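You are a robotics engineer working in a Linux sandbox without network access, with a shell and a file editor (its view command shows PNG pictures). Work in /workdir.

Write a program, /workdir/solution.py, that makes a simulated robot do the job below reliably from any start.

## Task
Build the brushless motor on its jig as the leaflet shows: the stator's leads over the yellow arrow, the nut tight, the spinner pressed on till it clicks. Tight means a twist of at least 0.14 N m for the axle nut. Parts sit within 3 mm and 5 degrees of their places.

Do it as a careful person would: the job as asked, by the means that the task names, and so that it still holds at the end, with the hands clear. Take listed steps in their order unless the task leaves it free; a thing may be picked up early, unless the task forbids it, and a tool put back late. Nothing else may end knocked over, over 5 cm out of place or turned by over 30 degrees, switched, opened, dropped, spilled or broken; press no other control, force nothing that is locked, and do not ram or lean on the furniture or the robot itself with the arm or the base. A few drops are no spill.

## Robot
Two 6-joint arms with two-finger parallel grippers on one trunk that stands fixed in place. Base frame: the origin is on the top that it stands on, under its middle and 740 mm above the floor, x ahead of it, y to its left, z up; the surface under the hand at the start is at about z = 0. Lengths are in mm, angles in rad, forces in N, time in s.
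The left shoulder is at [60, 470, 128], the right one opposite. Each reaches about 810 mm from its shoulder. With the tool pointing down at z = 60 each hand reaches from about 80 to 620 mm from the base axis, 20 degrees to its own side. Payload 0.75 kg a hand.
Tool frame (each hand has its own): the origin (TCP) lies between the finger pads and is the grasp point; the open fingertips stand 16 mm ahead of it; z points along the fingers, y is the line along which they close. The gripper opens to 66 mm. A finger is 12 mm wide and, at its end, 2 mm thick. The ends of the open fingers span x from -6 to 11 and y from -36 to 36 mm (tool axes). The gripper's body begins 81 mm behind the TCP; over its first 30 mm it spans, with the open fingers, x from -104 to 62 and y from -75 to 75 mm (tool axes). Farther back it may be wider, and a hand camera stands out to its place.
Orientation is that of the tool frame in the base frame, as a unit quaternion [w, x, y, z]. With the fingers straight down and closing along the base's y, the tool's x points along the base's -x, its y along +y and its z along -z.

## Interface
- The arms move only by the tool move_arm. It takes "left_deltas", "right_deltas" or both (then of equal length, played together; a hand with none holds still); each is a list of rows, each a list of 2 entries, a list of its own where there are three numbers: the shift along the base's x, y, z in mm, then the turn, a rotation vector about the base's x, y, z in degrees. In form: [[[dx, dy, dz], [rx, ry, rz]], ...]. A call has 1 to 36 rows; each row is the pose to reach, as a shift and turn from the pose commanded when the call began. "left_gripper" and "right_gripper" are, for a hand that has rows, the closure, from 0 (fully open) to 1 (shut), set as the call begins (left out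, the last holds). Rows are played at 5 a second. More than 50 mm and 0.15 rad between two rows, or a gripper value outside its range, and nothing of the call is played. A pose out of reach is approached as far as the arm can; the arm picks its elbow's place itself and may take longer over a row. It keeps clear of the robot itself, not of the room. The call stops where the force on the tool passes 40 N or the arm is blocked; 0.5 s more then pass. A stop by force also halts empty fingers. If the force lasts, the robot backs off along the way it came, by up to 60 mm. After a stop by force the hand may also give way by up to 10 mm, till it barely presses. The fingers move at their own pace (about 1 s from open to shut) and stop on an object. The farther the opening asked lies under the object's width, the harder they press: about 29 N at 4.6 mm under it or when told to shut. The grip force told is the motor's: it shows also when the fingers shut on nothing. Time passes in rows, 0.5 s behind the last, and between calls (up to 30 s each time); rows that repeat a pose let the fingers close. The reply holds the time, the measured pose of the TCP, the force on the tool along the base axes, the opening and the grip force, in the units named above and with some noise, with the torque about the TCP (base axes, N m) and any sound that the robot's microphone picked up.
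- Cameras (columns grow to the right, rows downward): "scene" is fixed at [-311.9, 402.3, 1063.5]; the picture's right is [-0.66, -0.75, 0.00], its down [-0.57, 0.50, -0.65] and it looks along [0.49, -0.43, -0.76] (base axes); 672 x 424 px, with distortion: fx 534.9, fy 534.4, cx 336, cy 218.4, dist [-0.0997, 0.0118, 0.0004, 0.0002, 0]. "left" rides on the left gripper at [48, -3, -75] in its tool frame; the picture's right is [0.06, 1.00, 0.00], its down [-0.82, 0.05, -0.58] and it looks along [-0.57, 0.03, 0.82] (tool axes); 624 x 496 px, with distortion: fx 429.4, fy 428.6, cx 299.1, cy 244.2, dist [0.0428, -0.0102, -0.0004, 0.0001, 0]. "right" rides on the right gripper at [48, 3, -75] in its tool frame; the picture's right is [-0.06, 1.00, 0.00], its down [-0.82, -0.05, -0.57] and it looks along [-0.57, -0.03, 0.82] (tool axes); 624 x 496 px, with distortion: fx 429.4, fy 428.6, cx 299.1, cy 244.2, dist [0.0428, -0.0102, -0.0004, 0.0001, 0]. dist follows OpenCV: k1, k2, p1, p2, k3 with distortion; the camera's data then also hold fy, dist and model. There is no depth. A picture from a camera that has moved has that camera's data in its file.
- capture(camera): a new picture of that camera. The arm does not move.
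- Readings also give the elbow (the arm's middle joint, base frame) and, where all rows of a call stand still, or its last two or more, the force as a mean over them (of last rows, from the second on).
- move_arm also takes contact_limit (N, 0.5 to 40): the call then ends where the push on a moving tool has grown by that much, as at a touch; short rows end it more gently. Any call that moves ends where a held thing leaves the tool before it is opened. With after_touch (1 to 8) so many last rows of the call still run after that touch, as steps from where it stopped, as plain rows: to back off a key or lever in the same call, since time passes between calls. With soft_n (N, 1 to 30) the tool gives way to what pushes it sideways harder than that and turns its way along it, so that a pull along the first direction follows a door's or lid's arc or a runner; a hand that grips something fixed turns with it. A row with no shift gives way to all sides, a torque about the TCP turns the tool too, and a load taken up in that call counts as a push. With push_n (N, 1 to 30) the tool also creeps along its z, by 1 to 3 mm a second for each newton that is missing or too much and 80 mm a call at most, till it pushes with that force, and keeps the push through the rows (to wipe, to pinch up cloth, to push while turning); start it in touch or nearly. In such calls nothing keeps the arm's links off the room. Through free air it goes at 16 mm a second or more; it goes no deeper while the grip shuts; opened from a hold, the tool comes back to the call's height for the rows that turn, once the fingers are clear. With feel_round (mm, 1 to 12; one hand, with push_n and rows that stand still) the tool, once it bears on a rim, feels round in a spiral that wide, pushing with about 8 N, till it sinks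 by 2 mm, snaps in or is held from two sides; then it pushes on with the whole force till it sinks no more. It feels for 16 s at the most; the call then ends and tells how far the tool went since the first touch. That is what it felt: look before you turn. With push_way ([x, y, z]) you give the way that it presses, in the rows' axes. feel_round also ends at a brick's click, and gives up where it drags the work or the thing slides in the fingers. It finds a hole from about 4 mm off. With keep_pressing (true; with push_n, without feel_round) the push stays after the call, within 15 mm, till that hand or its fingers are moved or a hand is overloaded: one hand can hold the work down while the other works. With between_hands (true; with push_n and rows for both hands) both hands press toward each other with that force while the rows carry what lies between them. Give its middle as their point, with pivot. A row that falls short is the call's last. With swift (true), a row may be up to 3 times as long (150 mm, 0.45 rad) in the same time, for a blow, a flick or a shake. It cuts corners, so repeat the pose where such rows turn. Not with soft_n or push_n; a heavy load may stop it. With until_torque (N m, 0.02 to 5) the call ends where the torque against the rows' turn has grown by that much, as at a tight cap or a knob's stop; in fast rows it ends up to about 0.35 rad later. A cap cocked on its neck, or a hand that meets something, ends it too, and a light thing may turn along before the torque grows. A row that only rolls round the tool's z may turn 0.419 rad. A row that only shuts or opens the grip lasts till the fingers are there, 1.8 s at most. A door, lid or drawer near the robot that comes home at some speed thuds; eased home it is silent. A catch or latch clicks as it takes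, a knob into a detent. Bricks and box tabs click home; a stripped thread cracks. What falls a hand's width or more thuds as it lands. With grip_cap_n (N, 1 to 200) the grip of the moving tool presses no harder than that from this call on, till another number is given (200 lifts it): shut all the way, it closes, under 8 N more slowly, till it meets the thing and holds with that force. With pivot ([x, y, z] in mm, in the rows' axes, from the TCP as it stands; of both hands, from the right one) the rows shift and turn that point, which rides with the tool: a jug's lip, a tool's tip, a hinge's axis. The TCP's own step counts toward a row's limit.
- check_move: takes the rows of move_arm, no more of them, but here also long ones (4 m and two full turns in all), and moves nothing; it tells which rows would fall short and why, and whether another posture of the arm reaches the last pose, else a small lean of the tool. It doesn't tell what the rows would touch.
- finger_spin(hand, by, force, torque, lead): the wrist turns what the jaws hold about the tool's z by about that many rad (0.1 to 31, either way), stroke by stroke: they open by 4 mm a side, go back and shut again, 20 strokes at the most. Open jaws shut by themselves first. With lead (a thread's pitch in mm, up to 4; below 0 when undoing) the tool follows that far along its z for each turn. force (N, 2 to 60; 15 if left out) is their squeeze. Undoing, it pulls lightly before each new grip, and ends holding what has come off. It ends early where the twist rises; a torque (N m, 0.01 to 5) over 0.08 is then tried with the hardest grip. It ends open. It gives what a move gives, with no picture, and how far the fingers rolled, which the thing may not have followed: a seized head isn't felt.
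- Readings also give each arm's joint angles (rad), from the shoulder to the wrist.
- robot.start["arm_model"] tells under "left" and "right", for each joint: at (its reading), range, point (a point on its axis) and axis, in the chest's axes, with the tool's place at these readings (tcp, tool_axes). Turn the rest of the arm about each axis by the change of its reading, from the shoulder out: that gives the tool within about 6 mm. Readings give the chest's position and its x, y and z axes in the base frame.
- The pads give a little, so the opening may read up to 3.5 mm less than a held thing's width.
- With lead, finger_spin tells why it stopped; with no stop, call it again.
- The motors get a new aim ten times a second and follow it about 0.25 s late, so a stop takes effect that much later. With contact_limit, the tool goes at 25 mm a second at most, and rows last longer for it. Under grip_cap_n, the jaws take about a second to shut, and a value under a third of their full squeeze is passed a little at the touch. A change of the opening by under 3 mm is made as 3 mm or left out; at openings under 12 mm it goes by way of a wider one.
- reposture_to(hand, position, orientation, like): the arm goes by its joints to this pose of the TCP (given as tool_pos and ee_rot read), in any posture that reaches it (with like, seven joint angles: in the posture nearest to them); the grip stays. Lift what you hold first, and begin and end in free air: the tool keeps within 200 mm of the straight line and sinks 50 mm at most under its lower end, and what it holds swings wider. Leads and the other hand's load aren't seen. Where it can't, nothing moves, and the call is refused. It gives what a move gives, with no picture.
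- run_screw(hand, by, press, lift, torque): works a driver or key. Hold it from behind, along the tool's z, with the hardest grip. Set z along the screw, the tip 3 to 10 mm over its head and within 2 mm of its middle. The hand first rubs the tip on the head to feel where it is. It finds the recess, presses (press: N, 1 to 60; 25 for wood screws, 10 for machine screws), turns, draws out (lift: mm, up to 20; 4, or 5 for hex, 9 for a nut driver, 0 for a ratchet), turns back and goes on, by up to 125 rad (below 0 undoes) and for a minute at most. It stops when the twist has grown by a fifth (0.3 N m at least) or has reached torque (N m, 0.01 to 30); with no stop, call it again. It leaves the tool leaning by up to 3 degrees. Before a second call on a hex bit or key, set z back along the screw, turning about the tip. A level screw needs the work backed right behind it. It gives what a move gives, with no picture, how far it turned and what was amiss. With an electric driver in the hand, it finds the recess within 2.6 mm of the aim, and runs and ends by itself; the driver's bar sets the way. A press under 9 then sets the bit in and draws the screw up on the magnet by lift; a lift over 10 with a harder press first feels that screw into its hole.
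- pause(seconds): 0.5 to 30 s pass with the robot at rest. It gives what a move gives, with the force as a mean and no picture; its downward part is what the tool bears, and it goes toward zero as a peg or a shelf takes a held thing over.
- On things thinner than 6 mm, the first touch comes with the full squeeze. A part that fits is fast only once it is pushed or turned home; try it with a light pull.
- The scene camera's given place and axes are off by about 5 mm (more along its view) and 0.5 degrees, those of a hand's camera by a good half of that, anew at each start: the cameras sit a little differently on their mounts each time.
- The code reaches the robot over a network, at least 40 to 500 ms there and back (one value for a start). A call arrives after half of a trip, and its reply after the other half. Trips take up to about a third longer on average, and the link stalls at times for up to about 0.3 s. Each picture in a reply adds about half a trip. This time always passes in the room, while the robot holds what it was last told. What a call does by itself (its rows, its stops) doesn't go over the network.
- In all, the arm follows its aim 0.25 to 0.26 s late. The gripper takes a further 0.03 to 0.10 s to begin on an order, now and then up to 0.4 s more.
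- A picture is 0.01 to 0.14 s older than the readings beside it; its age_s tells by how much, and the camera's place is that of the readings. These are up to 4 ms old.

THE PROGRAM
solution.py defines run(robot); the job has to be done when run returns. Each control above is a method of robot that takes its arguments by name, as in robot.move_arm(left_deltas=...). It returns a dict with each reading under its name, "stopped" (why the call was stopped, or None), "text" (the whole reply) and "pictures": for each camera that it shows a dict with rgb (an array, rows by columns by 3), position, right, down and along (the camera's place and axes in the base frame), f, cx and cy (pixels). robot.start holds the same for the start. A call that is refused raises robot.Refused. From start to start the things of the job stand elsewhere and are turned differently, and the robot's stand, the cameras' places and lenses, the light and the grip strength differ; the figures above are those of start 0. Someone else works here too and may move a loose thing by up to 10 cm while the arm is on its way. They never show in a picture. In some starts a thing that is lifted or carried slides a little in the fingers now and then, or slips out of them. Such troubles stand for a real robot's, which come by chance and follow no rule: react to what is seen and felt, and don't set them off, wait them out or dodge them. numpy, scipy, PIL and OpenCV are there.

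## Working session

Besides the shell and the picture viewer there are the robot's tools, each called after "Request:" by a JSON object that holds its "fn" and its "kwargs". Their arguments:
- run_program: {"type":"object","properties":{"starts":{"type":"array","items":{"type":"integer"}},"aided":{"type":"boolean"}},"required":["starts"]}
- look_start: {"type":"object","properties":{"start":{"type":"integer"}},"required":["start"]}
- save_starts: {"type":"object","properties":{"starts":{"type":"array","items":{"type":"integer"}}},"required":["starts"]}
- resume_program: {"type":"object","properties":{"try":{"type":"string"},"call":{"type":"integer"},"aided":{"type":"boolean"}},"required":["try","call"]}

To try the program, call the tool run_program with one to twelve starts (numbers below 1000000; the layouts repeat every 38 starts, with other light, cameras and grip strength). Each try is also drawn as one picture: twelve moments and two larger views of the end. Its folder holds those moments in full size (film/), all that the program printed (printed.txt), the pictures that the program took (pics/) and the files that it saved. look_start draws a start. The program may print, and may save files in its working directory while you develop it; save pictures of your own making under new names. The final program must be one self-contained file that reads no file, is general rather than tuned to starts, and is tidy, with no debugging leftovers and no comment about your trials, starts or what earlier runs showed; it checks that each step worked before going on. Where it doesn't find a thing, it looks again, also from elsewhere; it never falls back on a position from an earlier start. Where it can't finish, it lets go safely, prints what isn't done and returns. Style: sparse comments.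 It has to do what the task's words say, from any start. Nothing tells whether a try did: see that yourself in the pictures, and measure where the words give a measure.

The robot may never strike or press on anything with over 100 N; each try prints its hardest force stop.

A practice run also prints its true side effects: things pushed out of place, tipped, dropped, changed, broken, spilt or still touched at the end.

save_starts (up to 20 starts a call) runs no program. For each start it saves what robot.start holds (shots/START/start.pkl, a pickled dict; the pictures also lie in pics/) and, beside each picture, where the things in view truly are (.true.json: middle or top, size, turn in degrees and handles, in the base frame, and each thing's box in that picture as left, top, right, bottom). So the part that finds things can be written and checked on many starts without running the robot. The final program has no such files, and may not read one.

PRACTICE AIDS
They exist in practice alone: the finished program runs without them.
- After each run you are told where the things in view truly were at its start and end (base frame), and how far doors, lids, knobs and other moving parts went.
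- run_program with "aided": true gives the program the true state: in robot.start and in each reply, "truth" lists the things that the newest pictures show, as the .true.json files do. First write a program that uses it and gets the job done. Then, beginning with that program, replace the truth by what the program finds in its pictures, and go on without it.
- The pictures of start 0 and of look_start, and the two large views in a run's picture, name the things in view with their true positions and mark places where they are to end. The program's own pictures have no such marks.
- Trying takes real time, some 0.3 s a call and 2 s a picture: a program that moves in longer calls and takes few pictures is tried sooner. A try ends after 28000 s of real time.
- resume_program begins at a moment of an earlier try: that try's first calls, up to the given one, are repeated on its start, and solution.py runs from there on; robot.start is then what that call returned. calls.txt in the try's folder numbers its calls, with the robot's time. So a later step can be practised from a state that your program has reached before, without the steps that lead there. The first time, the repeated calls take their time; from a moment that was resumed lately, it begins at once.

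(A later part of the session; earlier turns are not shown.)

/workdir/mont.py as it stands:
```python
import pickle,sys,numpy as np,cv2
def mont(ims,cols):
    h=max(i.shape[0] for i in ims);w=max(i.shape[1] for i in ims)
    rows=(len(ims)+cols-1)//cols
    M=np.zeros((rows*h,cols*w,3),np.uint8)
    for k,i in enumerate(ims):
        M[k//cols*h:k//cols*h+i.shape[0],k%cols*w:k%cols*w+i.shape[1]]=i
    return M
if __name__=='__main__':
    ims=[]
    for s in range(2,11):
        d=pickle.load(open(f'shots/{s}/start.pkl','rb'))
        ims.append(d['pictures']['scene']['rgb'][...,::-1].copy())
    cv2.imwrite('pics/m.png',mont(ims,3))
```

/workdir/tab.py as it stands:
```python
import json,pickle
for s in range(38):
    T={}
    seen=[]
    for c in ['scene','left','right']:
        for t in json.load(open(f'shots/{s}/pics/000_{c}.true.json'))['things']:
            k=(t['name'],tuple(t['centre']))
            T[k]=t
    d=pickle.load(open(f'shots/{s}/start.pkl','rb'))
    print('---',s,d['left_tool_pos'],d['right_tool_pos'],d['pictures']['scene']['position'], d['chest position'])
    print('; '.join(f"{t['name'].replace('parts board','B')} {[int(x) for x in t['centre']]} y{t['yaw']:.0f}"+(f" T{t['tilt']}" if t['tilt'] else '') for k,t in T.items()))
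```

View /workdir/pics/m.png

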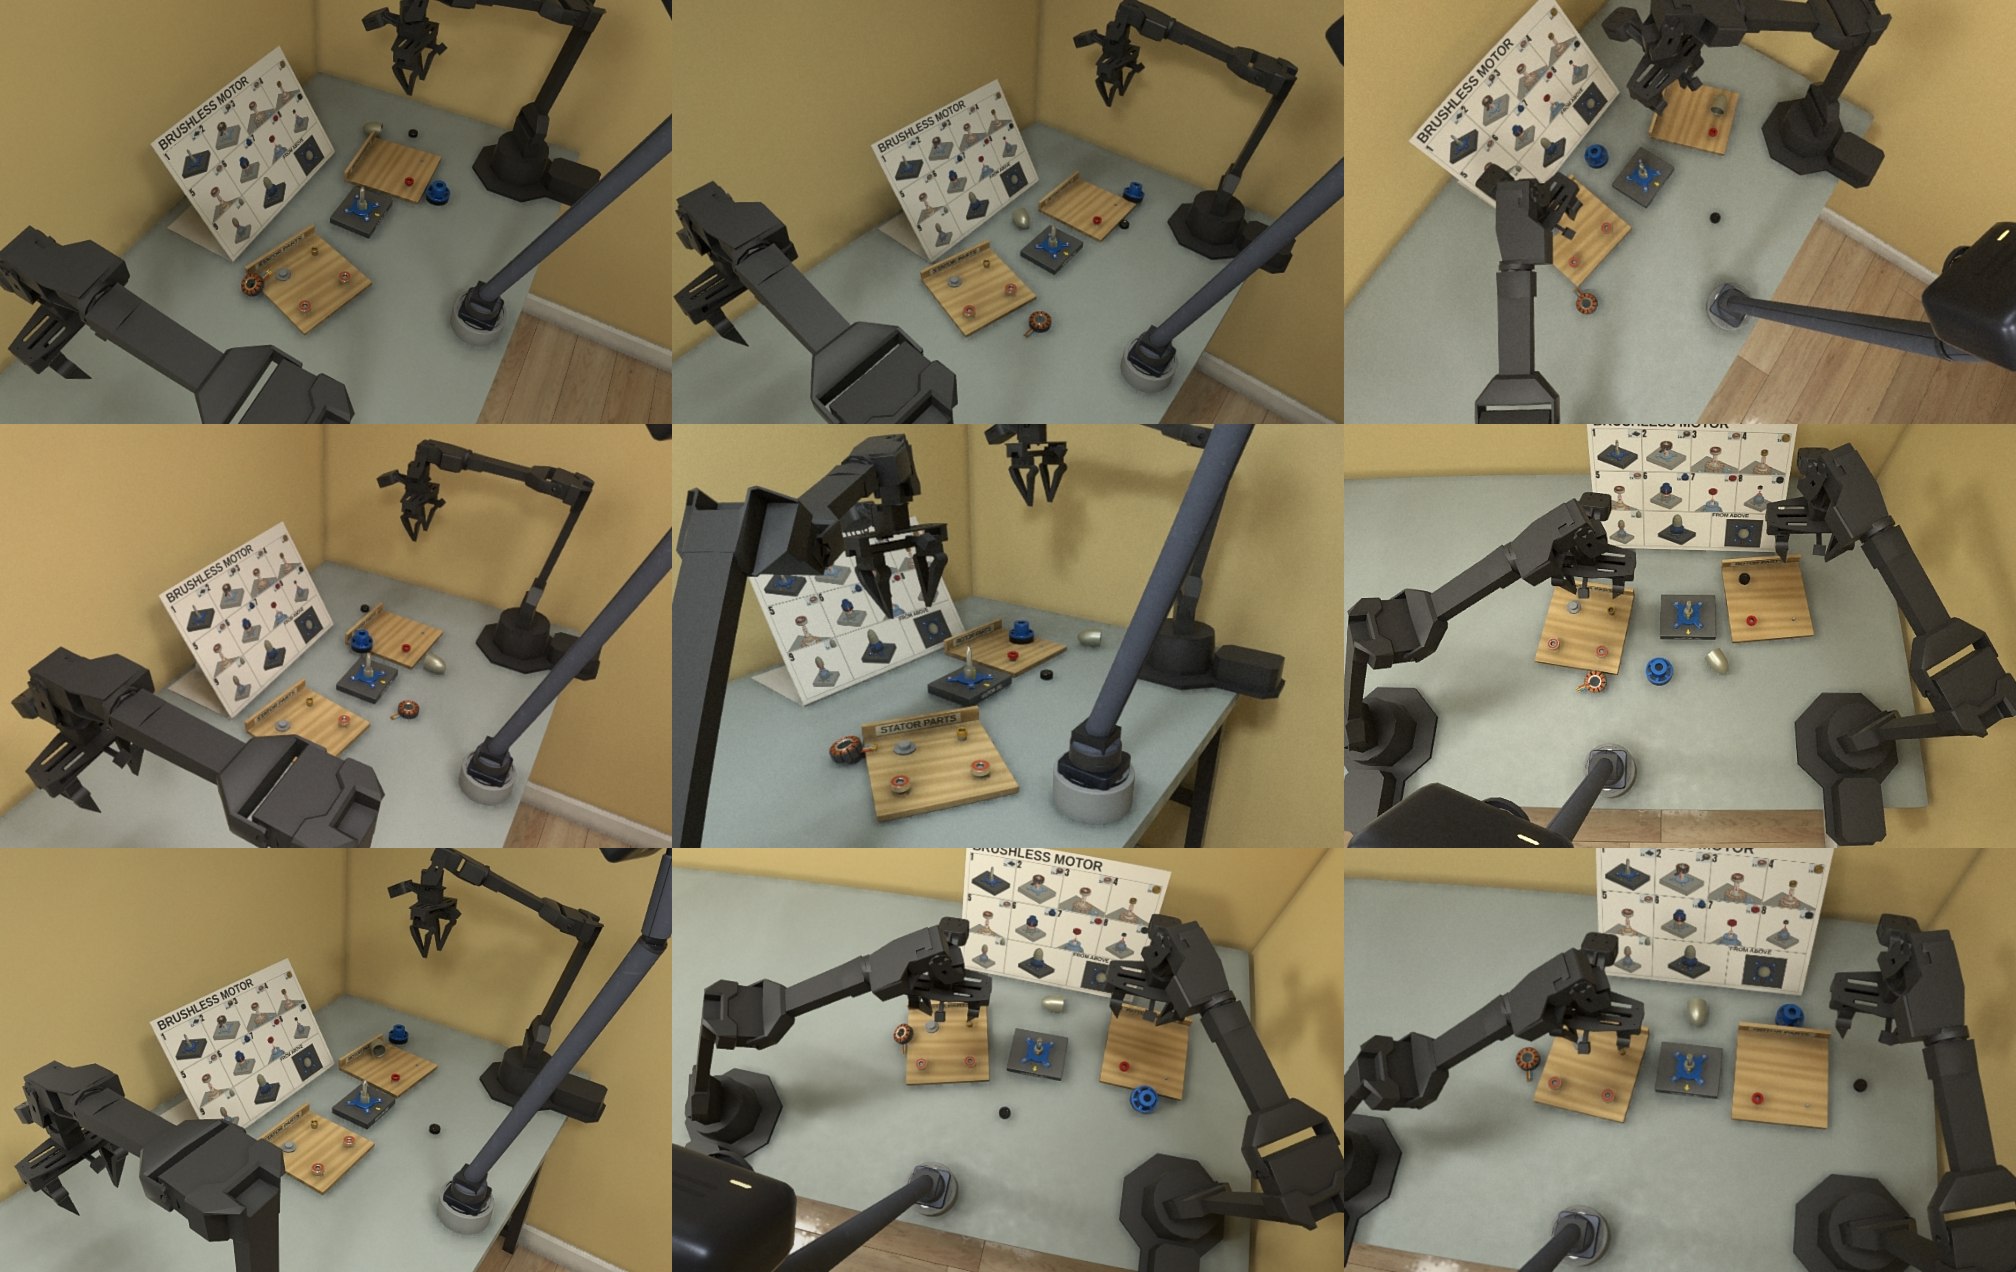

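```bash
cd /workdir; cat > solution.py <<'E'
import numpy as np, cv2
from scipy.spatial.transform import Rotation as Rot
def q2R(q): return Rot.from_quat([q[1],q[2],q[3],q[0]]).as_matrix()
DOWN=np.diag([-1.,1,-1])
def rv(v): return Rot.from_rotvec(np.radians(v)).as_matrix()
class Arm:
    def __init__(s,robot,side):
        s.r=robot;s.side=side;s.last=robot.start
        s.p=np.array(robot.start[side+'_tool_pos']);s.R=q2R(robot.start[side+'_ee_rot'])
    def go(s,p,R,grip=None,hold=2,**kw):
        d=np.array(p)-s.p; w=Rot.from_matrix(R@s.R.T).as_rotvec()
        n=max(1,int(np.ceil(max(np.linalg.norm(d)/30,np.linalg.norm(w)/0.12))))
        rows=[[(d*k/n).tolist(),np.degrees(w*k/n).tolist()] for k in range(1,n+1)]
        rows+=[rows[-1]]*hold
        a={s.side+'_deltas':rows}
        if grip is not None:a[s.side+'_gripper']=grip
        o=s.r.move_arm(**a,**kw); s.p=np.array(p,float);s.R=R;s.last=o
        P=np.array(o[s.side+'_tool_pos']);RR=q2R(o[s.side+'_ee_rot'])
        print(s.side,'t',o['time'],'err',np.round(P-s.p,1),np.round(np.degrees(Rot.from_matrix(RR@R.T).as_rotvec()),1),o[s.side+'_wrist_force'],o['stopped'],list(o['pictures']))
        return o
def run(robot):
    L=Arm(robot,'left');R=Arm(robot,'right')
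    o=L.go([300,300,260],DOWN)
    print(o['text']); print({k:v for k,v in o.items() if k not in('text','pictures')})
    T=rv([0,-30,0])@DOWN
    for p in ([400,-150,300],[440,-50,260],[440,-150,260],[440,-250,260],[440,-250,180],[440,-150,180],[440,-50,180],[430,-50,130],[430,-150,130],[430,-250,130]):
        R.go(p,T); o=robot.capture(camera='right')
    print(o['text'])
    R.go([330,-150,200],DOWN); robot.capture(camera='right')
    R.go([320,-150,125],DOWN); robot.capture(camera='right')
    R.go([330,-150,125],rv([0,35,0])@DOWN); robot.capture(camera='right')
    R.go([260,-150,130],rv([0,-25,0])@DOWN); robot.capture(camera='right')
    R.go([260,-150,70],rv([0,-25,0])@DOWN); robot.capture(camera='right')
    R.go([260,-150,150],DOWN)
    R.go([309,-390,150],DOWN)
    R.go([300,-390,85],DOWN); robot.capture(camera='right')
    R.go([195,-360,70],DOWN); robot.capture(camera='right')
    R.go([195,-360,150],DOWN)
    R.go([450,-298,150],DOWN)
    R.go([460,-298,70],DOWN); robot.capture(camera='right')
    R.go([450,-298,200],DOWN)
    L.go([205,102,150],DOWN)
    L.go([200,102,55],DOWN); robot.capture(camera='left')
    L.go([205,102,150],DOWN)
    L.go([331,28,100],DOWN)
    L.go([325,28,55],DOWN); robot.capture(camera='left')
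    L.go([415,8,60],DOWN); robot.capture(camera='left')
    L.go([331,28,200],DOWN)
    robot.capture(camera='scene')
E
```

```text
(no output)
```

Request:
{"fn": "run_program", "kwargs": {"starts": [0], "aided": true}}

```text
start 0: the program ran to its end; ended at 64 s after 53 calls; force stops 0; side effects: none; picture: runs/004_start0/film.png
truly, at the start (base frame, mm): wound stator middle [205.0, 102.0, 9.0], turned 179.0 degrees; ball bearing middle [353.0, 131.0, 23.0], turned -102.0 degrees; ball bearing middle [331.0, 28.0, 23.0], turned -102.0 degrees; brass spacer middle [423.0, 8.0, 24.0], turned -102.0 degrees; rotor bell middle [309.0, -390.0, 33.0], turned -103.0 degrees; axle collar middle [179.0, -348.0, 22.0], turned -65.0 degrees; axle nut middle [215.0, -375.0, 19.0], turned 170.0 degrees; spinner cap middle [476.0, -298.0, 19.0], turned -69.0 degrees; stator parts board middle [395.0, 65.0, 17.0], turned -102.0 degrees; motor jig middle [330.0, -150.0, 43.0], turned -90.0 degrees; rotor parts board middle [248.0, -365.0, 17.0], turned -65.0 degrees; motor leaflet middle [619.0, -150.0, 133.0], turned -90.0 degrees
truly, at the end (base frame, mm): wound stator middle [205.0, 102.0, 9.0], turned 179.0 degrees; ball bearing middle [353.0, 131.0, 23.0], turned -102.0 degrees; ball bearing middle [331.0, 28.0, 23.0], turned -102.0 degrees; brass spacer middle [423.0, 8.0, 24.0], turned -102.0 degrees; rotor bell middle [309.0, -390.0, 33.0], turned -103.0 degrees; axle collar middle [179.0, -348.0, 22.0], turned -65.0 degrees; axle nut middle [215.0, -375.0, 19.0], turned 170.0 degrees; spinner cap middle [476.0, -298.0, 19.0], turned -69.0 degrees; stator parts board middle [395.0, 65.0, 17.0], turned -102.0 degrees; motor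 leaflet middle [619.0, -150.0, 133.0], turned -90.0 degrees; motor jig middle [330.0, -150.0, 43.0], turned -90.0 degrees; rotor parts board middle [248.0, -365.0, 17.0], turned -65.0 degrees
.0, 85.0], 'yaw': -90.0, 'tilt': 0, 'foot_top_z': [0.0, 85.0]}, {'name': 'motor leaflet', 'centre': [619.0, -150.0, 133.0], 'size': [420.0, 193.0, 265.0], 'yaw': -90.0, 'tilt': 0, 'foot_top_z': [0.0, 265.0]}]}
right t 6.2 err [-2.5 -2.8 -4.2] [-0.7  0.2  0. ] [-5.6, -6.5, -5.3] None []
right t 8.1 err [-0.1  0.4 -5.5] [-0.4 -0.1 -0.1] [-9.3, -14.6, -7.4] None []
right t 10.0 err [  1.4   1.3 -11.1] [-1.2  0.5 -0.3] [8.9, 10.5, 4.6] None []
right t 11.9 err [ 2.7  1.3 -6.5] [-0.8  0.5 -0.1] [7.1, 5.7, 2.0] None []
right t 13.6 err [-0.8 -1.1  3.2] [ 0.1 -0.3 -0.1] [0.6, 0.1, 3.0] None []
right t 15.5 err [-2.5 -3.1 -3.4] [-0.4 -0.   0. ] [-6.5, -8.3, -2.8] None []
right t 17.4 err [-2.1 -0.8 -5.9] [-0.5 -0.   0.1] [-7.8, -10.9, -3.3] None []
right t 18.9 err [-0.8 -0.3 -1.1] [-0.2 -0.3 -0.2] [0.9, 2.8, 4.4] None []
right t 20.9 err [ -1.9   0.2 -10.8] [-1.1  0.5 -0.4] [7.3, 8.4, 0.0] None []
right t 22.8 err [-2.  -1.  -5.6] [-0.8  0.3 -0.1] [7.7, 6.5, 0.0] None []
taken
right t 25.1 err [-1.7 -2.9 -0.6] [-0.7 -0.5  0. ] [-5.4, -7.3, -3.3] None []
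right t 26.8 err [-0.2 -1.4  3. ] [-0.3 -0.8 -0.1] [1.9, 0.3, 4.0] None []
right t 29.1 err [-2.  -2.1 -0.6] [-0.8 -0.3  0. ] [-9.9, -6.5, -2.6] None []
right t 32.0 err [-1.1 -0.3 -4.2] [-1.   0.  -0.1] [2.5, 8.4, 0.8] None []
right t 33.5 err [-0.8  0.2  3.2] [ 0.  -0.4 -0.2] [0.5, 1.2, 3.7] None []
right t 35.4 err [-2.1 -2.4 -3.2] [-0.7 -0.3  0.1] [-3.5, -4.9, -3.4] None []
right t 38.1 err [-0.1  1.7  0.3] [-0.1 -0.1  0.2] [7.3, 2.2, 1.0] None []
right t 39.7 err [-1.8 -0.5  4.5] [ 0.1 -0.6  0.2] [0.5, 0.8, 3.6] None []
right t 41.6 err [ 0.4 -1.2  2.4] [ 0.2 -0.5  0. ] [5.2, 3.8, -1.2] None []
right t 43.3 err [-3.5 -2.7 -1.3] [-0.2  0.2  0.1] [0.9, -0.4, -5.4] None []
right t 46.1 err [-2.6 -0.7 -1.5] [-0.3  0.  -0.1] [-7.6, -3.1, -2.7] None []
right t 47.7 err [-2.5  1.5  2.8] [-0.1 -0.3  0. ] [0.9, 0.8, 3.6] None []
right t 49.8 err [ -0.4  -0.6 -10.1] [-0.8  1.1 -0.1] [0.8, 0.0, -4.6] None []
left t 52.5 err [-1.6  7.3  4.1] [0. 0. 0.] [-4.1, 8.1, -1.8] None []
left t 54.3 err [0.3 2.7 9.9] [-0.9 -0.5  0.1] [0.7, -1.9, 2.9] None []
left t 56.2 err [-3.4  3.9 -5.1] [0.9 0.3 0.1] [0.5, -0.8, -5.2] None []
left t 58.4 err [-3.4  5.4  2.4] [-0.2 -0.1  0.2] [-7.0, 10.8, -2.8] None []
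left t 59.8 err [-0.3  3.8  6.4] [-0.6 -0.3  0. ] [-0.5, 1.0, 2.5] None []
left t 61.7 err [-1.5  2.6  1.6] [-0.1  0.   0.2] [-12.0, 16.4, -2.7] None []
left t 64.0 err [  0.5   0.8 -13.9] [1.3 0.9 0. ] [1.7, -1.1, -5.5] None []
```

```bash
cd /workdir; ls runs/004_start0 runs/004_start0/pics; head -c 2500 runs/004_start0/printed.txt; head -20 runs/004_start0/calls.txt
```

```text
runs/004_start0:
calls.txt
film
film.png
pics
printed.txt
solution.py

runs/004_start0/pics:
000_left.json
000_left.png
000_right.json
000_right.png
000_scene.json
000_scene.png
004_right.json
004_right.png
006_right.json
006_right.png
008_right.json
008_right.png
011_right.json
011_right.png
013_right.json
013_right.png
015_right.json
015_right.png
018_right.json
018_right.png
020_right.json
020_right.png
022_right.json
022_right.png
025_right.json
025_right.png
027_right.json
027_right.png
029_right.json
029_right.png
032_right.json
032_right.png
034_right.json
034_right.png
036_right.json
036_right.png
041_right.json
041_right.png
044_right.json
044_right.png
049_right.json
049_right.png
054_left.json
054_left.png
059_left.json
059_left.png
061_left.json
061_left.png
063_scene.json
063_scene.png
left t 3.2 err [ 2.3 -1.4  5. ] [-0.5  0.   0. ] [6.5, -4.8, 3.7] None []
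time: 3.2
left_tool_pos: [302.3, 298.6, 265.0]
left_ee_rot: [0.0, 0.0, 1.0, -0.004]
left_wrist_force: [6.5, -4.8, 3.7]
left_mean force: [6.53, -4.25, 3.64]
left_moment: [-0.03, -0.18, 0.01]
left_width: 66.1
left_grasp_force: 0.0
left_joint angles: [0.611, -0.204, 0.0, 1.672, 0.007, 1.669, 0.611]
left_elbow: [57.9, 470.8, 433.8]
right_tool_pos: [377.1, -428.9, 287.8]
right_ee_rot: [-0.006, -0.001, 1.0, -0.003]
right_wrist_force: [-1.9, 0.0, -2.4]
right_mean force: [-2.56, -0.57, -2.08]
right_moment: [0.03, -0.19, 0.03]
right_width: 66.1
right_grasp_force: 0.0
right_joint angles: [0.131, -0.105, 0.0, 1.492, -0.003, 1.77, 0.127]
right_elbow: [87.0, -465.9, 433.2]
left joints allow a turn about the tool's z of: [3.665, -2.443]
chest position: [0.1, -0.1, 128.0]
chest axes: [[1.0, 0.0, 0.0], [0.0, 1.0, 0.0], [0.0, 0.0, 1.0]]
{'stopped': None, 'time': 3.2, 'left_tool_pos': [302.3, 298.6, 265.0], 'left_ee_rot': [0.0, 0.0, 1.0, -0.004], 'left_wrist_force': [6.5, -4.8, 3.7], 'left_mean force': [6.53, -4.25, 3.64], 'left_moment': [-0.03, -0.18, 0.01], 'left_width': 66.1, 'left_grasp_force': 0.0, 'left_joint angles': [0.611, -0.204, 0.0, 1.672, 0.007, 1.669, 0.611], 'left_elbow': [57.9, 470.8, 433.8], 'right_tool_pos': [377.1, -428.9, 287.8], 'right_ee_rot': [-0.006, -0.001, 1.0, -0.003], 'right_wrist_force': [-1.9, 0.0, -2.4], 'right_mean force': [-2.56, -0.57, -2.08], 'right_moment': [0.03, -0.19, 0.03], 'right_width': 66.1, 'right_grasp_force': 0.0, 'right_joint angles': [0.131, -0.105, 0.0, 1.492, -0.003, 1.77, 0.127], 'right_elbow': [87.0, -465.9, 433.2], "left joints allow a turn about the tool's z of": [3.665, -2.443], 'chest position': [0.1, -0.1, 128.0], 'chest axes': [[1.0, 0.0, 0.0], [0.0, 1.0, 0.0], [0.0, 0.0, 1.0]], 'truth': [{'name': 'wound stator', 'centre': [205.0,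 102.0, 9.0], 'size': [44.0, 66.0, 18.0], 'yaw': 179.0, 'tilt': 0, 'foot_top_z': [0.0, 18.0]}, {'name': 'ball bearing', 'centre': [353.0, 131.0, 23.0], 'size': [25.0, 25.0, 8.0], 'yaw': -102.0, 'tilt': 0, 'foot_top_z': [19.0, 27.0]}, {'name': 'ball bearing', 'centre': [331.0, 28.0, 23.0], 'size': [25.0, 25.0, 8.0], 'yaw': -102.0, 'tilt': 0, 'foot_top_z': [19.0, 27.0]}, {'name': 'brass spacer', 'centre': [423.0, 8.0, 24.0], 'size': [15.0, 15.0, 9.0], 'yaw': -102.0, 'tilt': 0, 'foot_top_z': [19.0, 28.0]}, {'name': 'rotor bell', 'centre': [309.0, -390.0, 33.0], 'size': [54.0, 54.0, 41.0], 'yaw': -103.0, 'tilt': 0, 'foot_t1 3.2 s move_arm
2 6.2 s move_arm
3 6.2 s capture
4 8.1 s move_arm
5 8.2 s capture
6 10.0 s move_arm
7 10.1 s capture
8 11.9 s move_arm
9 12.0 s capture
10 13.6 s move_arm
11 13.7 s capture
12 15.5 s move_arm
13 15.6 s capture
14 17.4 s move_arm
15 17.5 s capture
16 18.9 s move_arm
17 19.0 s capture
18 20.9 s move_arm
19 20.9 s capture
20 22.8 s move_arm
```

```bash
cd /workdir; cat > v.py <<'E'
import sys,cv2,numpy as np
from mont import mont
# usage: v.py out cols scale rot180 files...
out,cols,sc,rot=sys.argv[1],int(sys.argv[2]),float(sys.argv[3]),int(sys.argv[4])
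ims=[]
for f in sys.argv[5:]:
    crop=None
    if ':' in f:
        f,c=f.split(':');crop=[int(x) for x in c.split(',')]
    i=cv2.imread(f)
    if crop: i=i[crop[1]:crop[3],crop[0]:crop[2]]
    if rot: i=i[::-1,::-1]
    i=cv2.resize(i,None,fx=sc,fy=sc,interpolation=cv2.INTER_CUBIC if sc>1 else cv2.INTER_AREA)
    cv2.putText(i,f.split('/')[-1][:-4],(3,14),0,.5,(0,255,255),1)
    ims.append(i)
cv2.imwrite(out,mont(ims,cols))
E
P=runs/004_start0/pics; python3 v.py pics/m.png 3 1 1 $P/006_right.png $P/008_right.png $P/011_right.png $P/018_right.png $P/015_right.png $P/013_right.png  $P/020_right.png $P/022_right.png $P/025_right.png
```

```text
(no output)
```

View /workdir/pics/m.png

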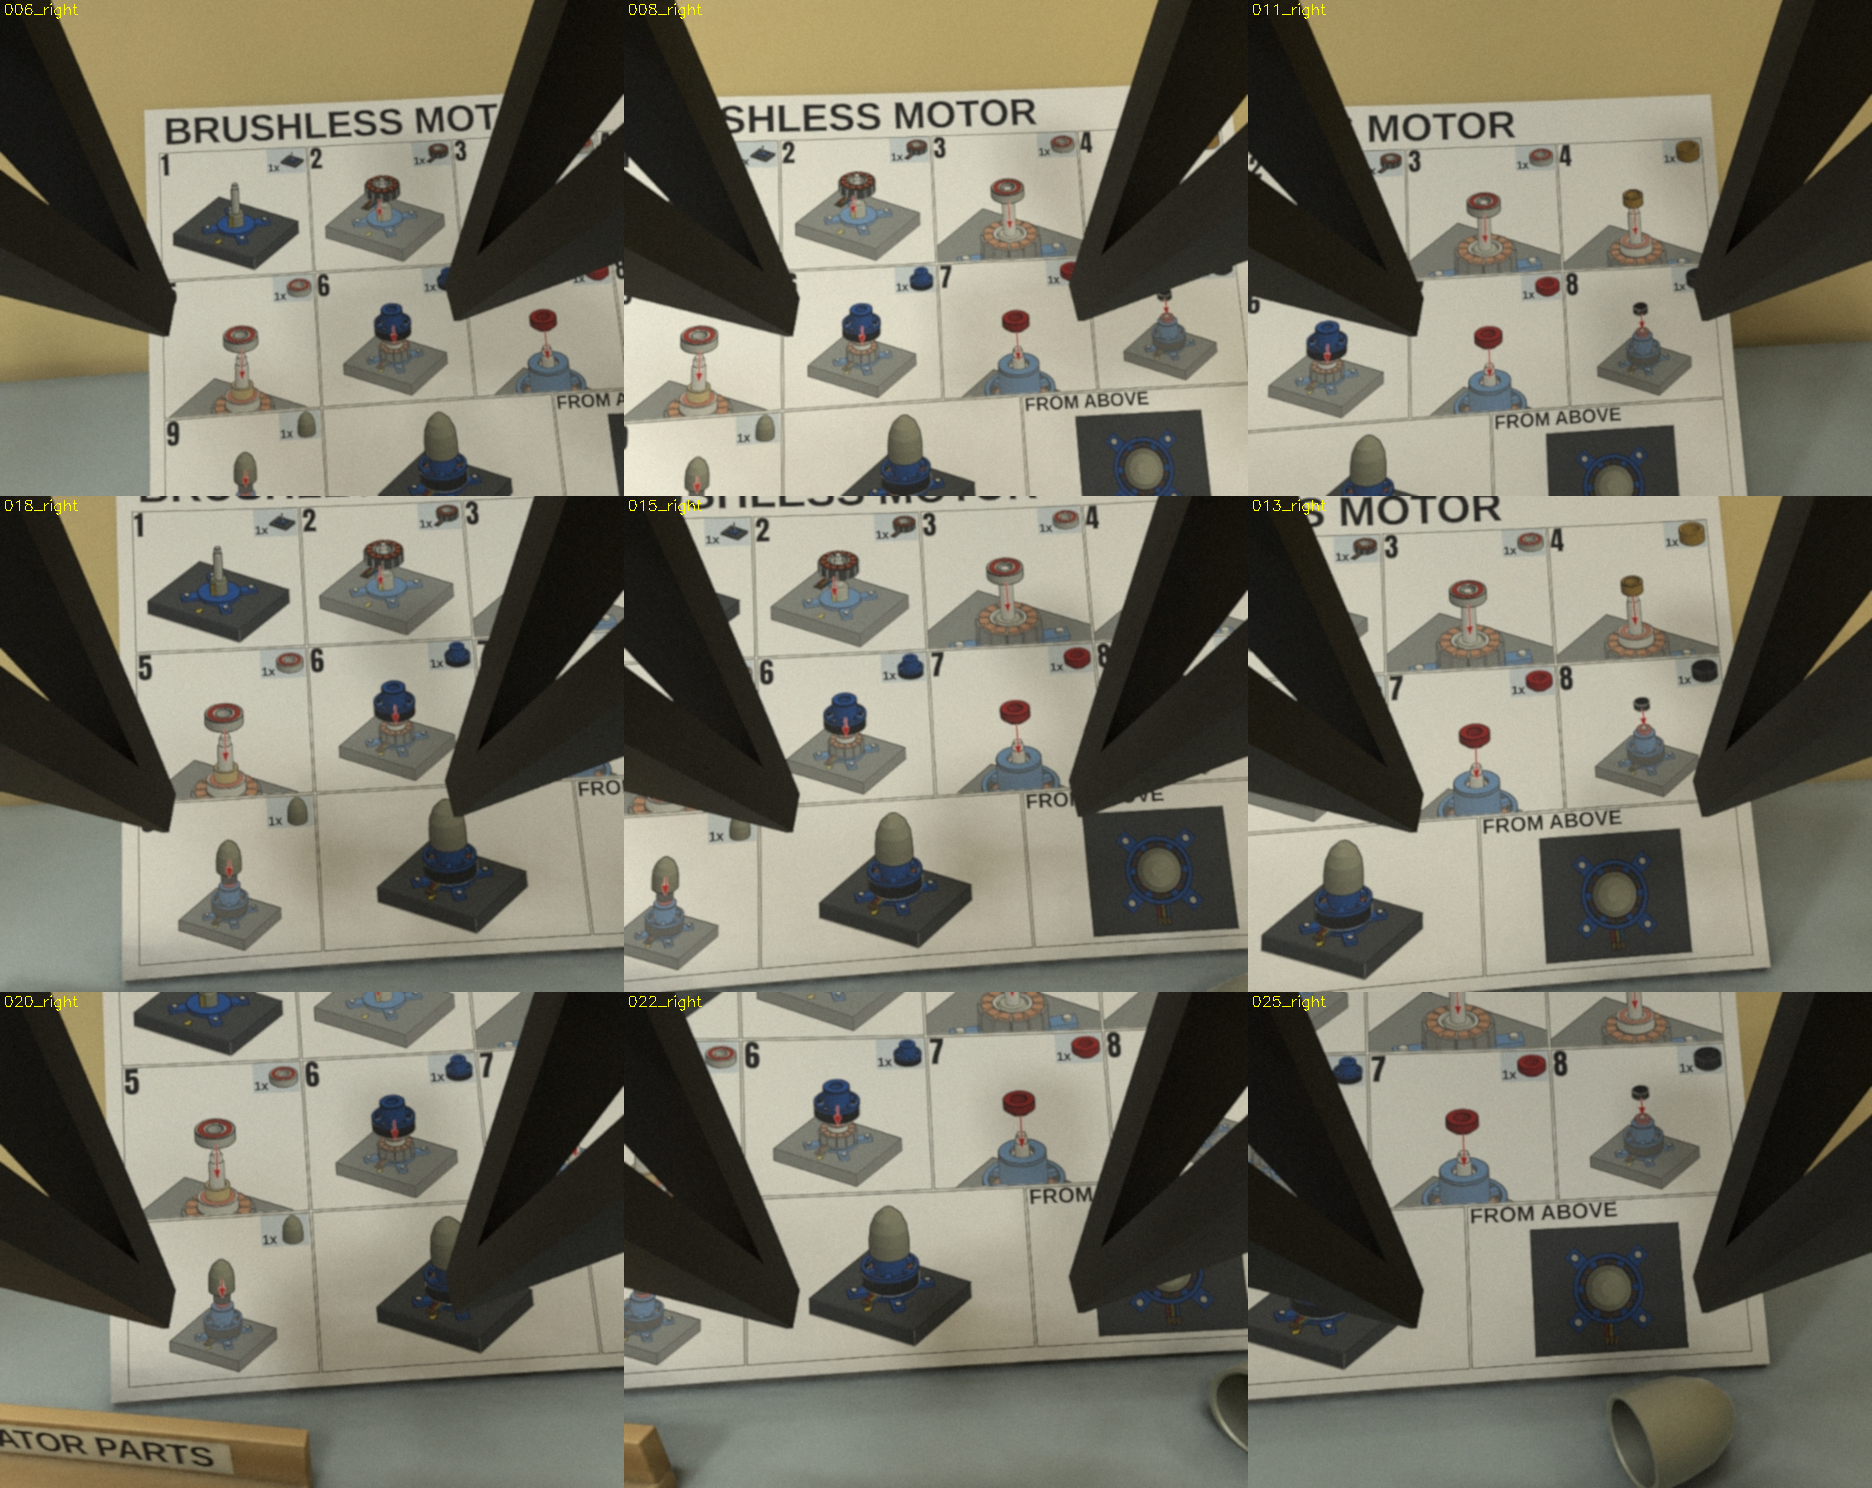

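```bash
cd /workdir; P=runs/004_start0/pics; python3 v.py pics/m.png 4 0.8 1 $P/027_right.png $P/029_right.png $P/032_right.png $P/034_right.png $P/036_right.png $P/041_right.png  $P/044_right.png $P/049_right.png $P/054_left.png $P/059_left.png $P/061_left.png
```

```text
(no output)
```

View /workdir/pics/m.png

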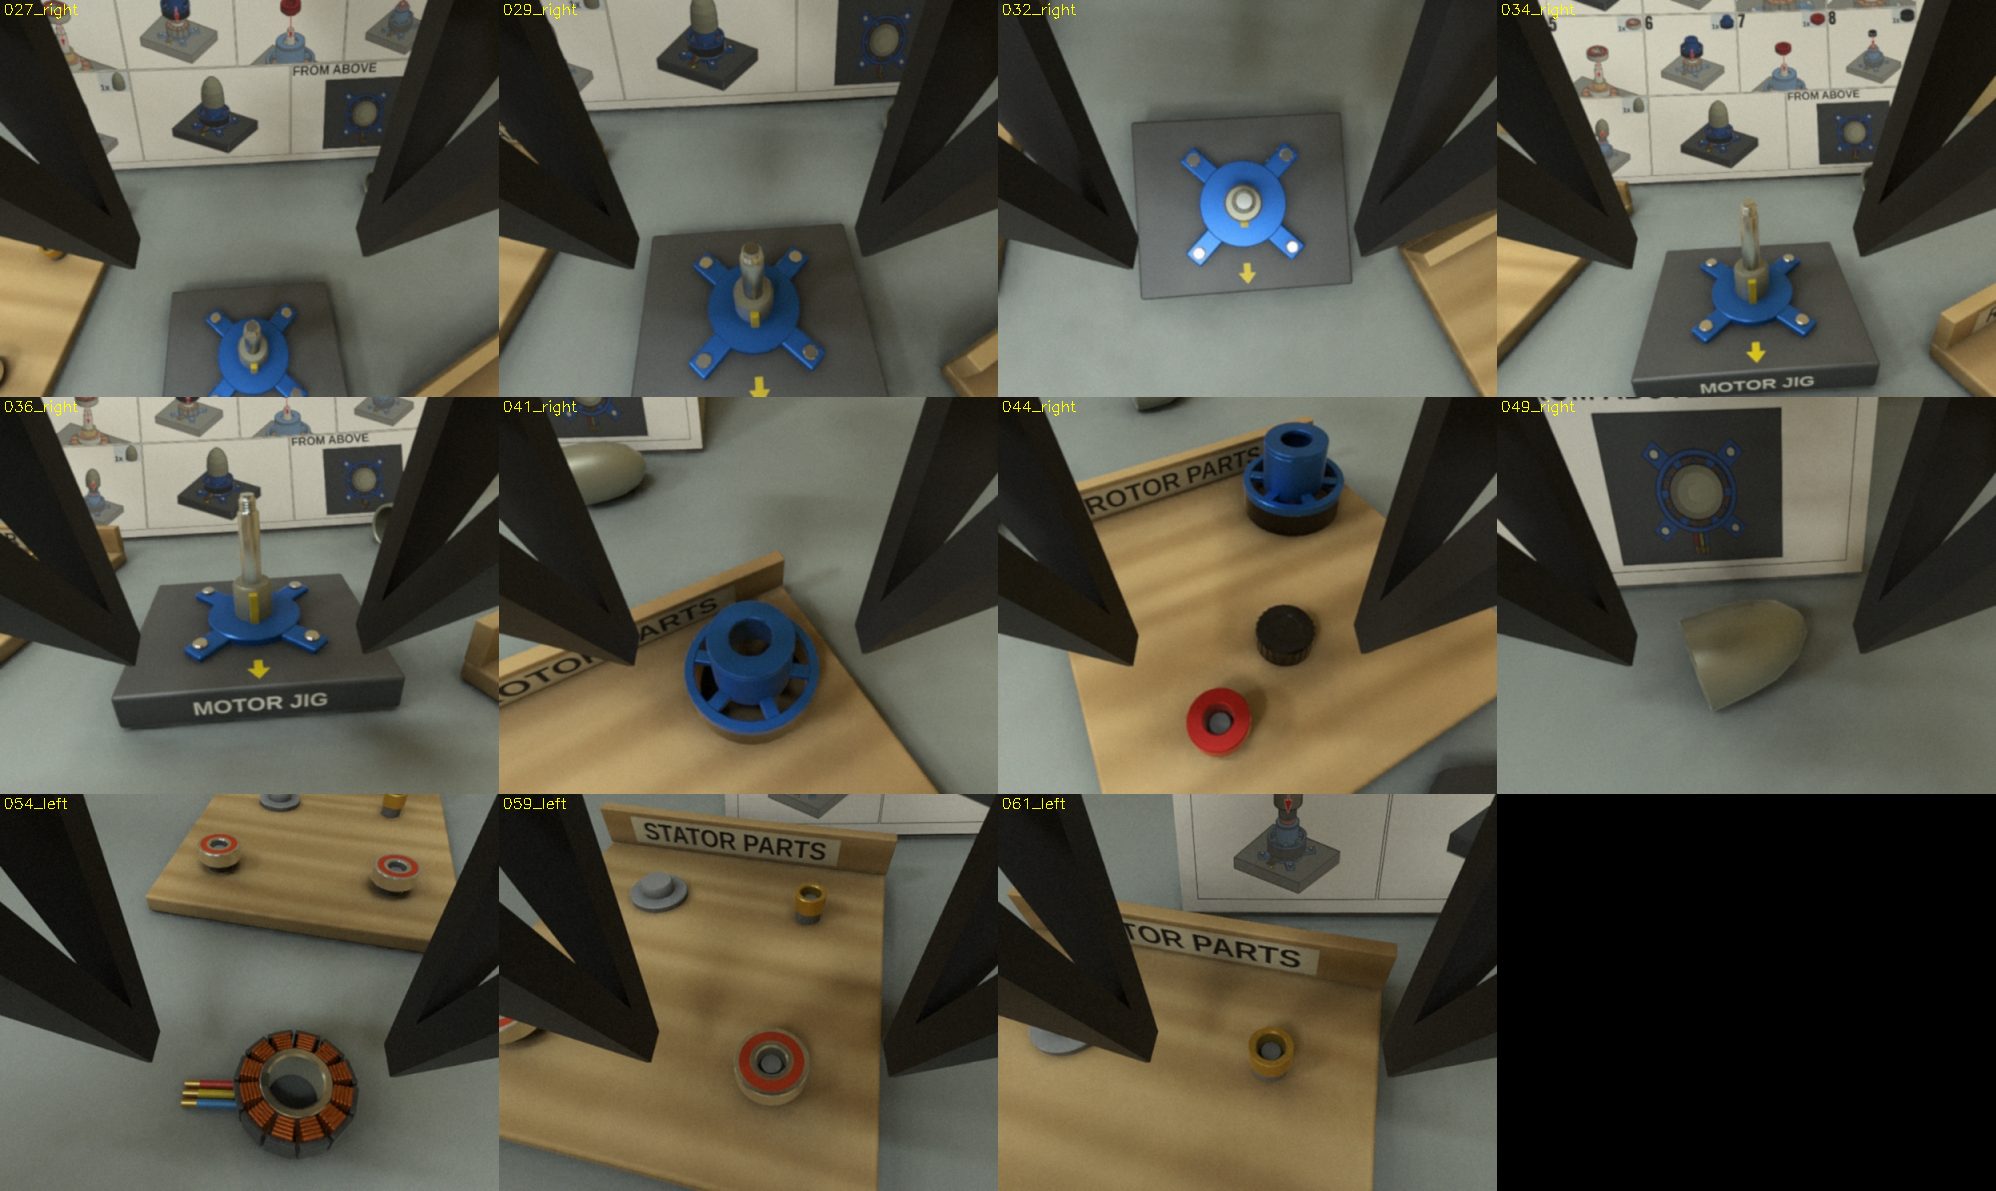

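```bash
cd /workdir; P=runs/004_start0/pics; python3 v.py pics/m.png 3 2.6 1 $P/036_right.png:190,160,440,400 $P/032_right.png:190,120,440,360 $P/054_left.png:160,20,410,220 $P/041_right.png:180,50,430,260 $P/044_right.png:180,30,430,260 $P/059_left.png:160,80,410,260
```

```text
(no output)
```

View /workdir/pics/m.png

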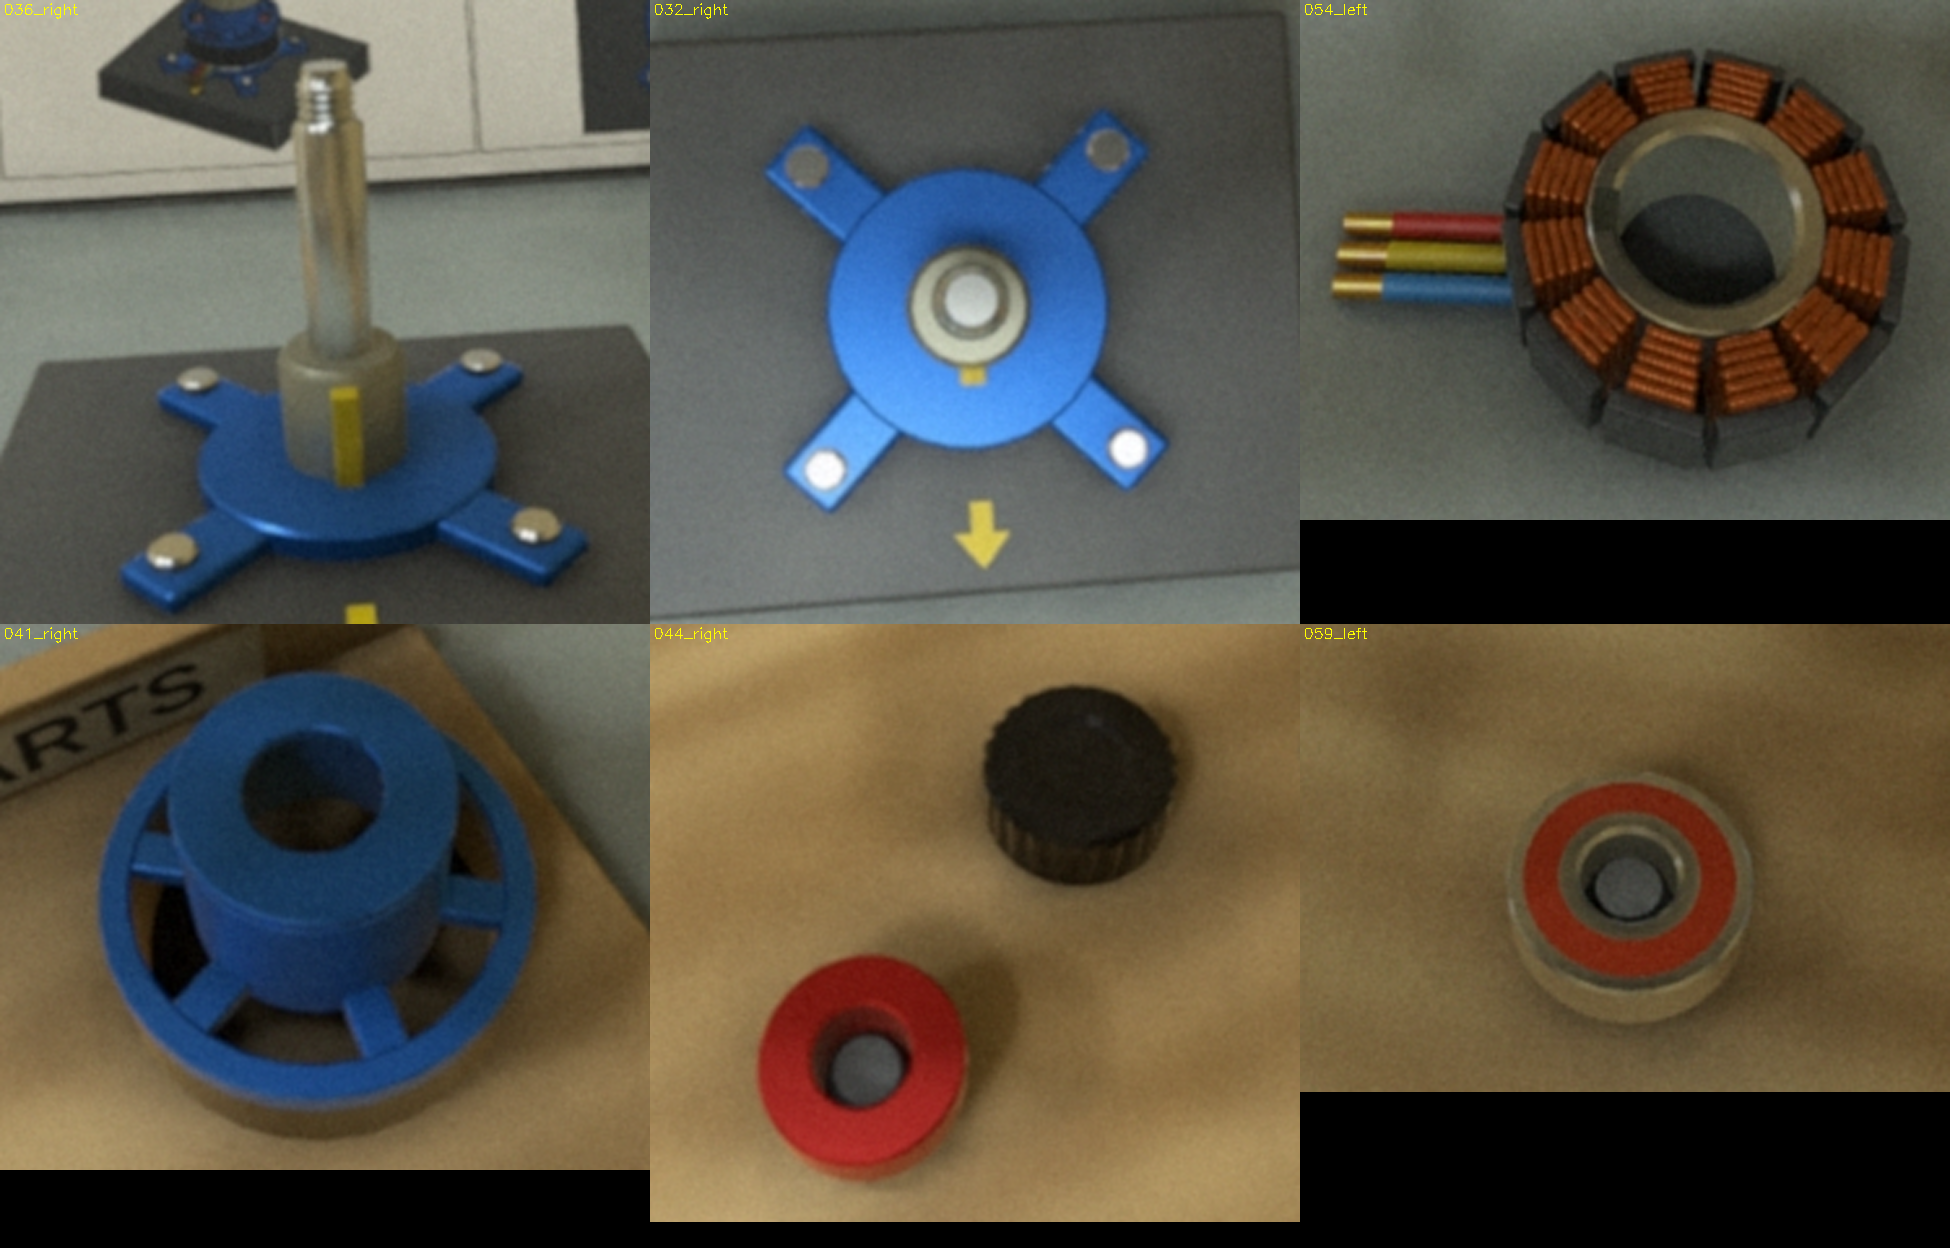

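```bash
cd /workdir
cat > arm0.py <<'E'
import numpy as np, cv2, pickle
from scipy.spatial.transform import Rotation as Rot
def q2R(q): return Rot.from_quat([q[1],q[2],q[3],q[0]]).as_matrix()
DOWN=np.diag([-1.,1,-1])
def rv(v): return Rot.from_rotvec(np.radians(v)).as_matrix()
LOG=[]
class Arm:
    def __init__(s,robot,side):
        s.r=robot;s.side=side;s.last=robot.start
        s.p=np.array(robot.start[side+'_tool_pos']);s.R=q2R(robot.start[side+'_ee_rot'])
    def go(s,p,R,grip=None,hold=2,step=30,quiet=False,**kw):
        d=np.array(p)-s.p; w=Rot.from_matrix(R@s.R.T).as_rotvec()
        n=max(1,int(np.ceil(max(np.linalg.norm(d)/step,np.linalg.norm(w)/0.12))))
        rows=[[(d*k/n).tolist(),np.degrees(w*k/n).tolist()] for k in range(1,n+1)]
        rows+=[rows[-1]]*hold
        a={s.side+'_deltas':rows}
        if grip is not None:a[s.side+'_gripper']=grip
        o=s.r.move_arm(**a,**kw); s.p=np.array(p,float);s.R=R;s.last=o
        P=np.array(o[s.side+'_tool_pos']);RR=q2R(o[s.side+'_ee_rot'])
        if not quiet: print(s.side,'t',o['time'],np.round(s.p,1),'err',np.round(P-s.p,1),np.round(np.degrees(Rot.from_matrix(RR@R.T).as_rotvec()),1),o[s.side+'_wrist_force'],o[s.side+'_width'],o['stopped'])
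        LOG.append(('move',s.side,s.p.copy(),s.R.copy(),{k:v for k,v in o.items() if k!='truth'}))
        return o
    def cap(s):
        o=s.r.capture(camera=s.side); LOG.append(('cap',s.side,s.p.copy(),s.R.copy(),dict(o),dict(s.last))); return o
def save(robot): pickle.dump((dict(robot.start),LOG),open('log.pkl','wb'))
E
cp arm0.py solution.py; cat >> solution.py <<'E'
def run(robot):
    L=Arm(robot,'left');R=Arm(robot,'right')
    L.go([300,400,260],DOWN)
    J=np.array([t['centre'] for t in robot.start['truth'] if t['name']=='motor jig'][0]); J[2]=0
    R.go(J+[0,0,230],DOWN)
    rng=np.random.default_rng(0)
    C=np.array([48,3,-75.]);A=np.array([-.57,-.03,.82])
    for yaw in (0,50,100,150,-40,-90):
        for pitch in (0,25,-25):
            if yaw in(150,-90) and pitch==25: continue
            T=rv([0,0,yaw])@rv([0,pitch,0])@DOWN
            d=185 if pitch>=0 else 230
            p=J+[0,0,35]-T@A*d-T@C
            p[2]=max(p[2],122)
            R.go(p+[0,0,20],T,quiet=True);R.go(p,T,quiet=True); R.cap()
    T=rv([0,0,50])@DOWN;p=J+[0,0,125.]
    R.go(p+[0,0,30],T);R.go(p,T)
    for ax in range(3):
        for d in [1]*5+[-1]*10+[1]*5:
            p=p.copy();p[ax]+=d*1.0; R.go(p,T,hold=0)
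            if ax==0 and int(p[ax])%3==0: R.cap()
    save(robot)
E
```

```text
(no output)
```

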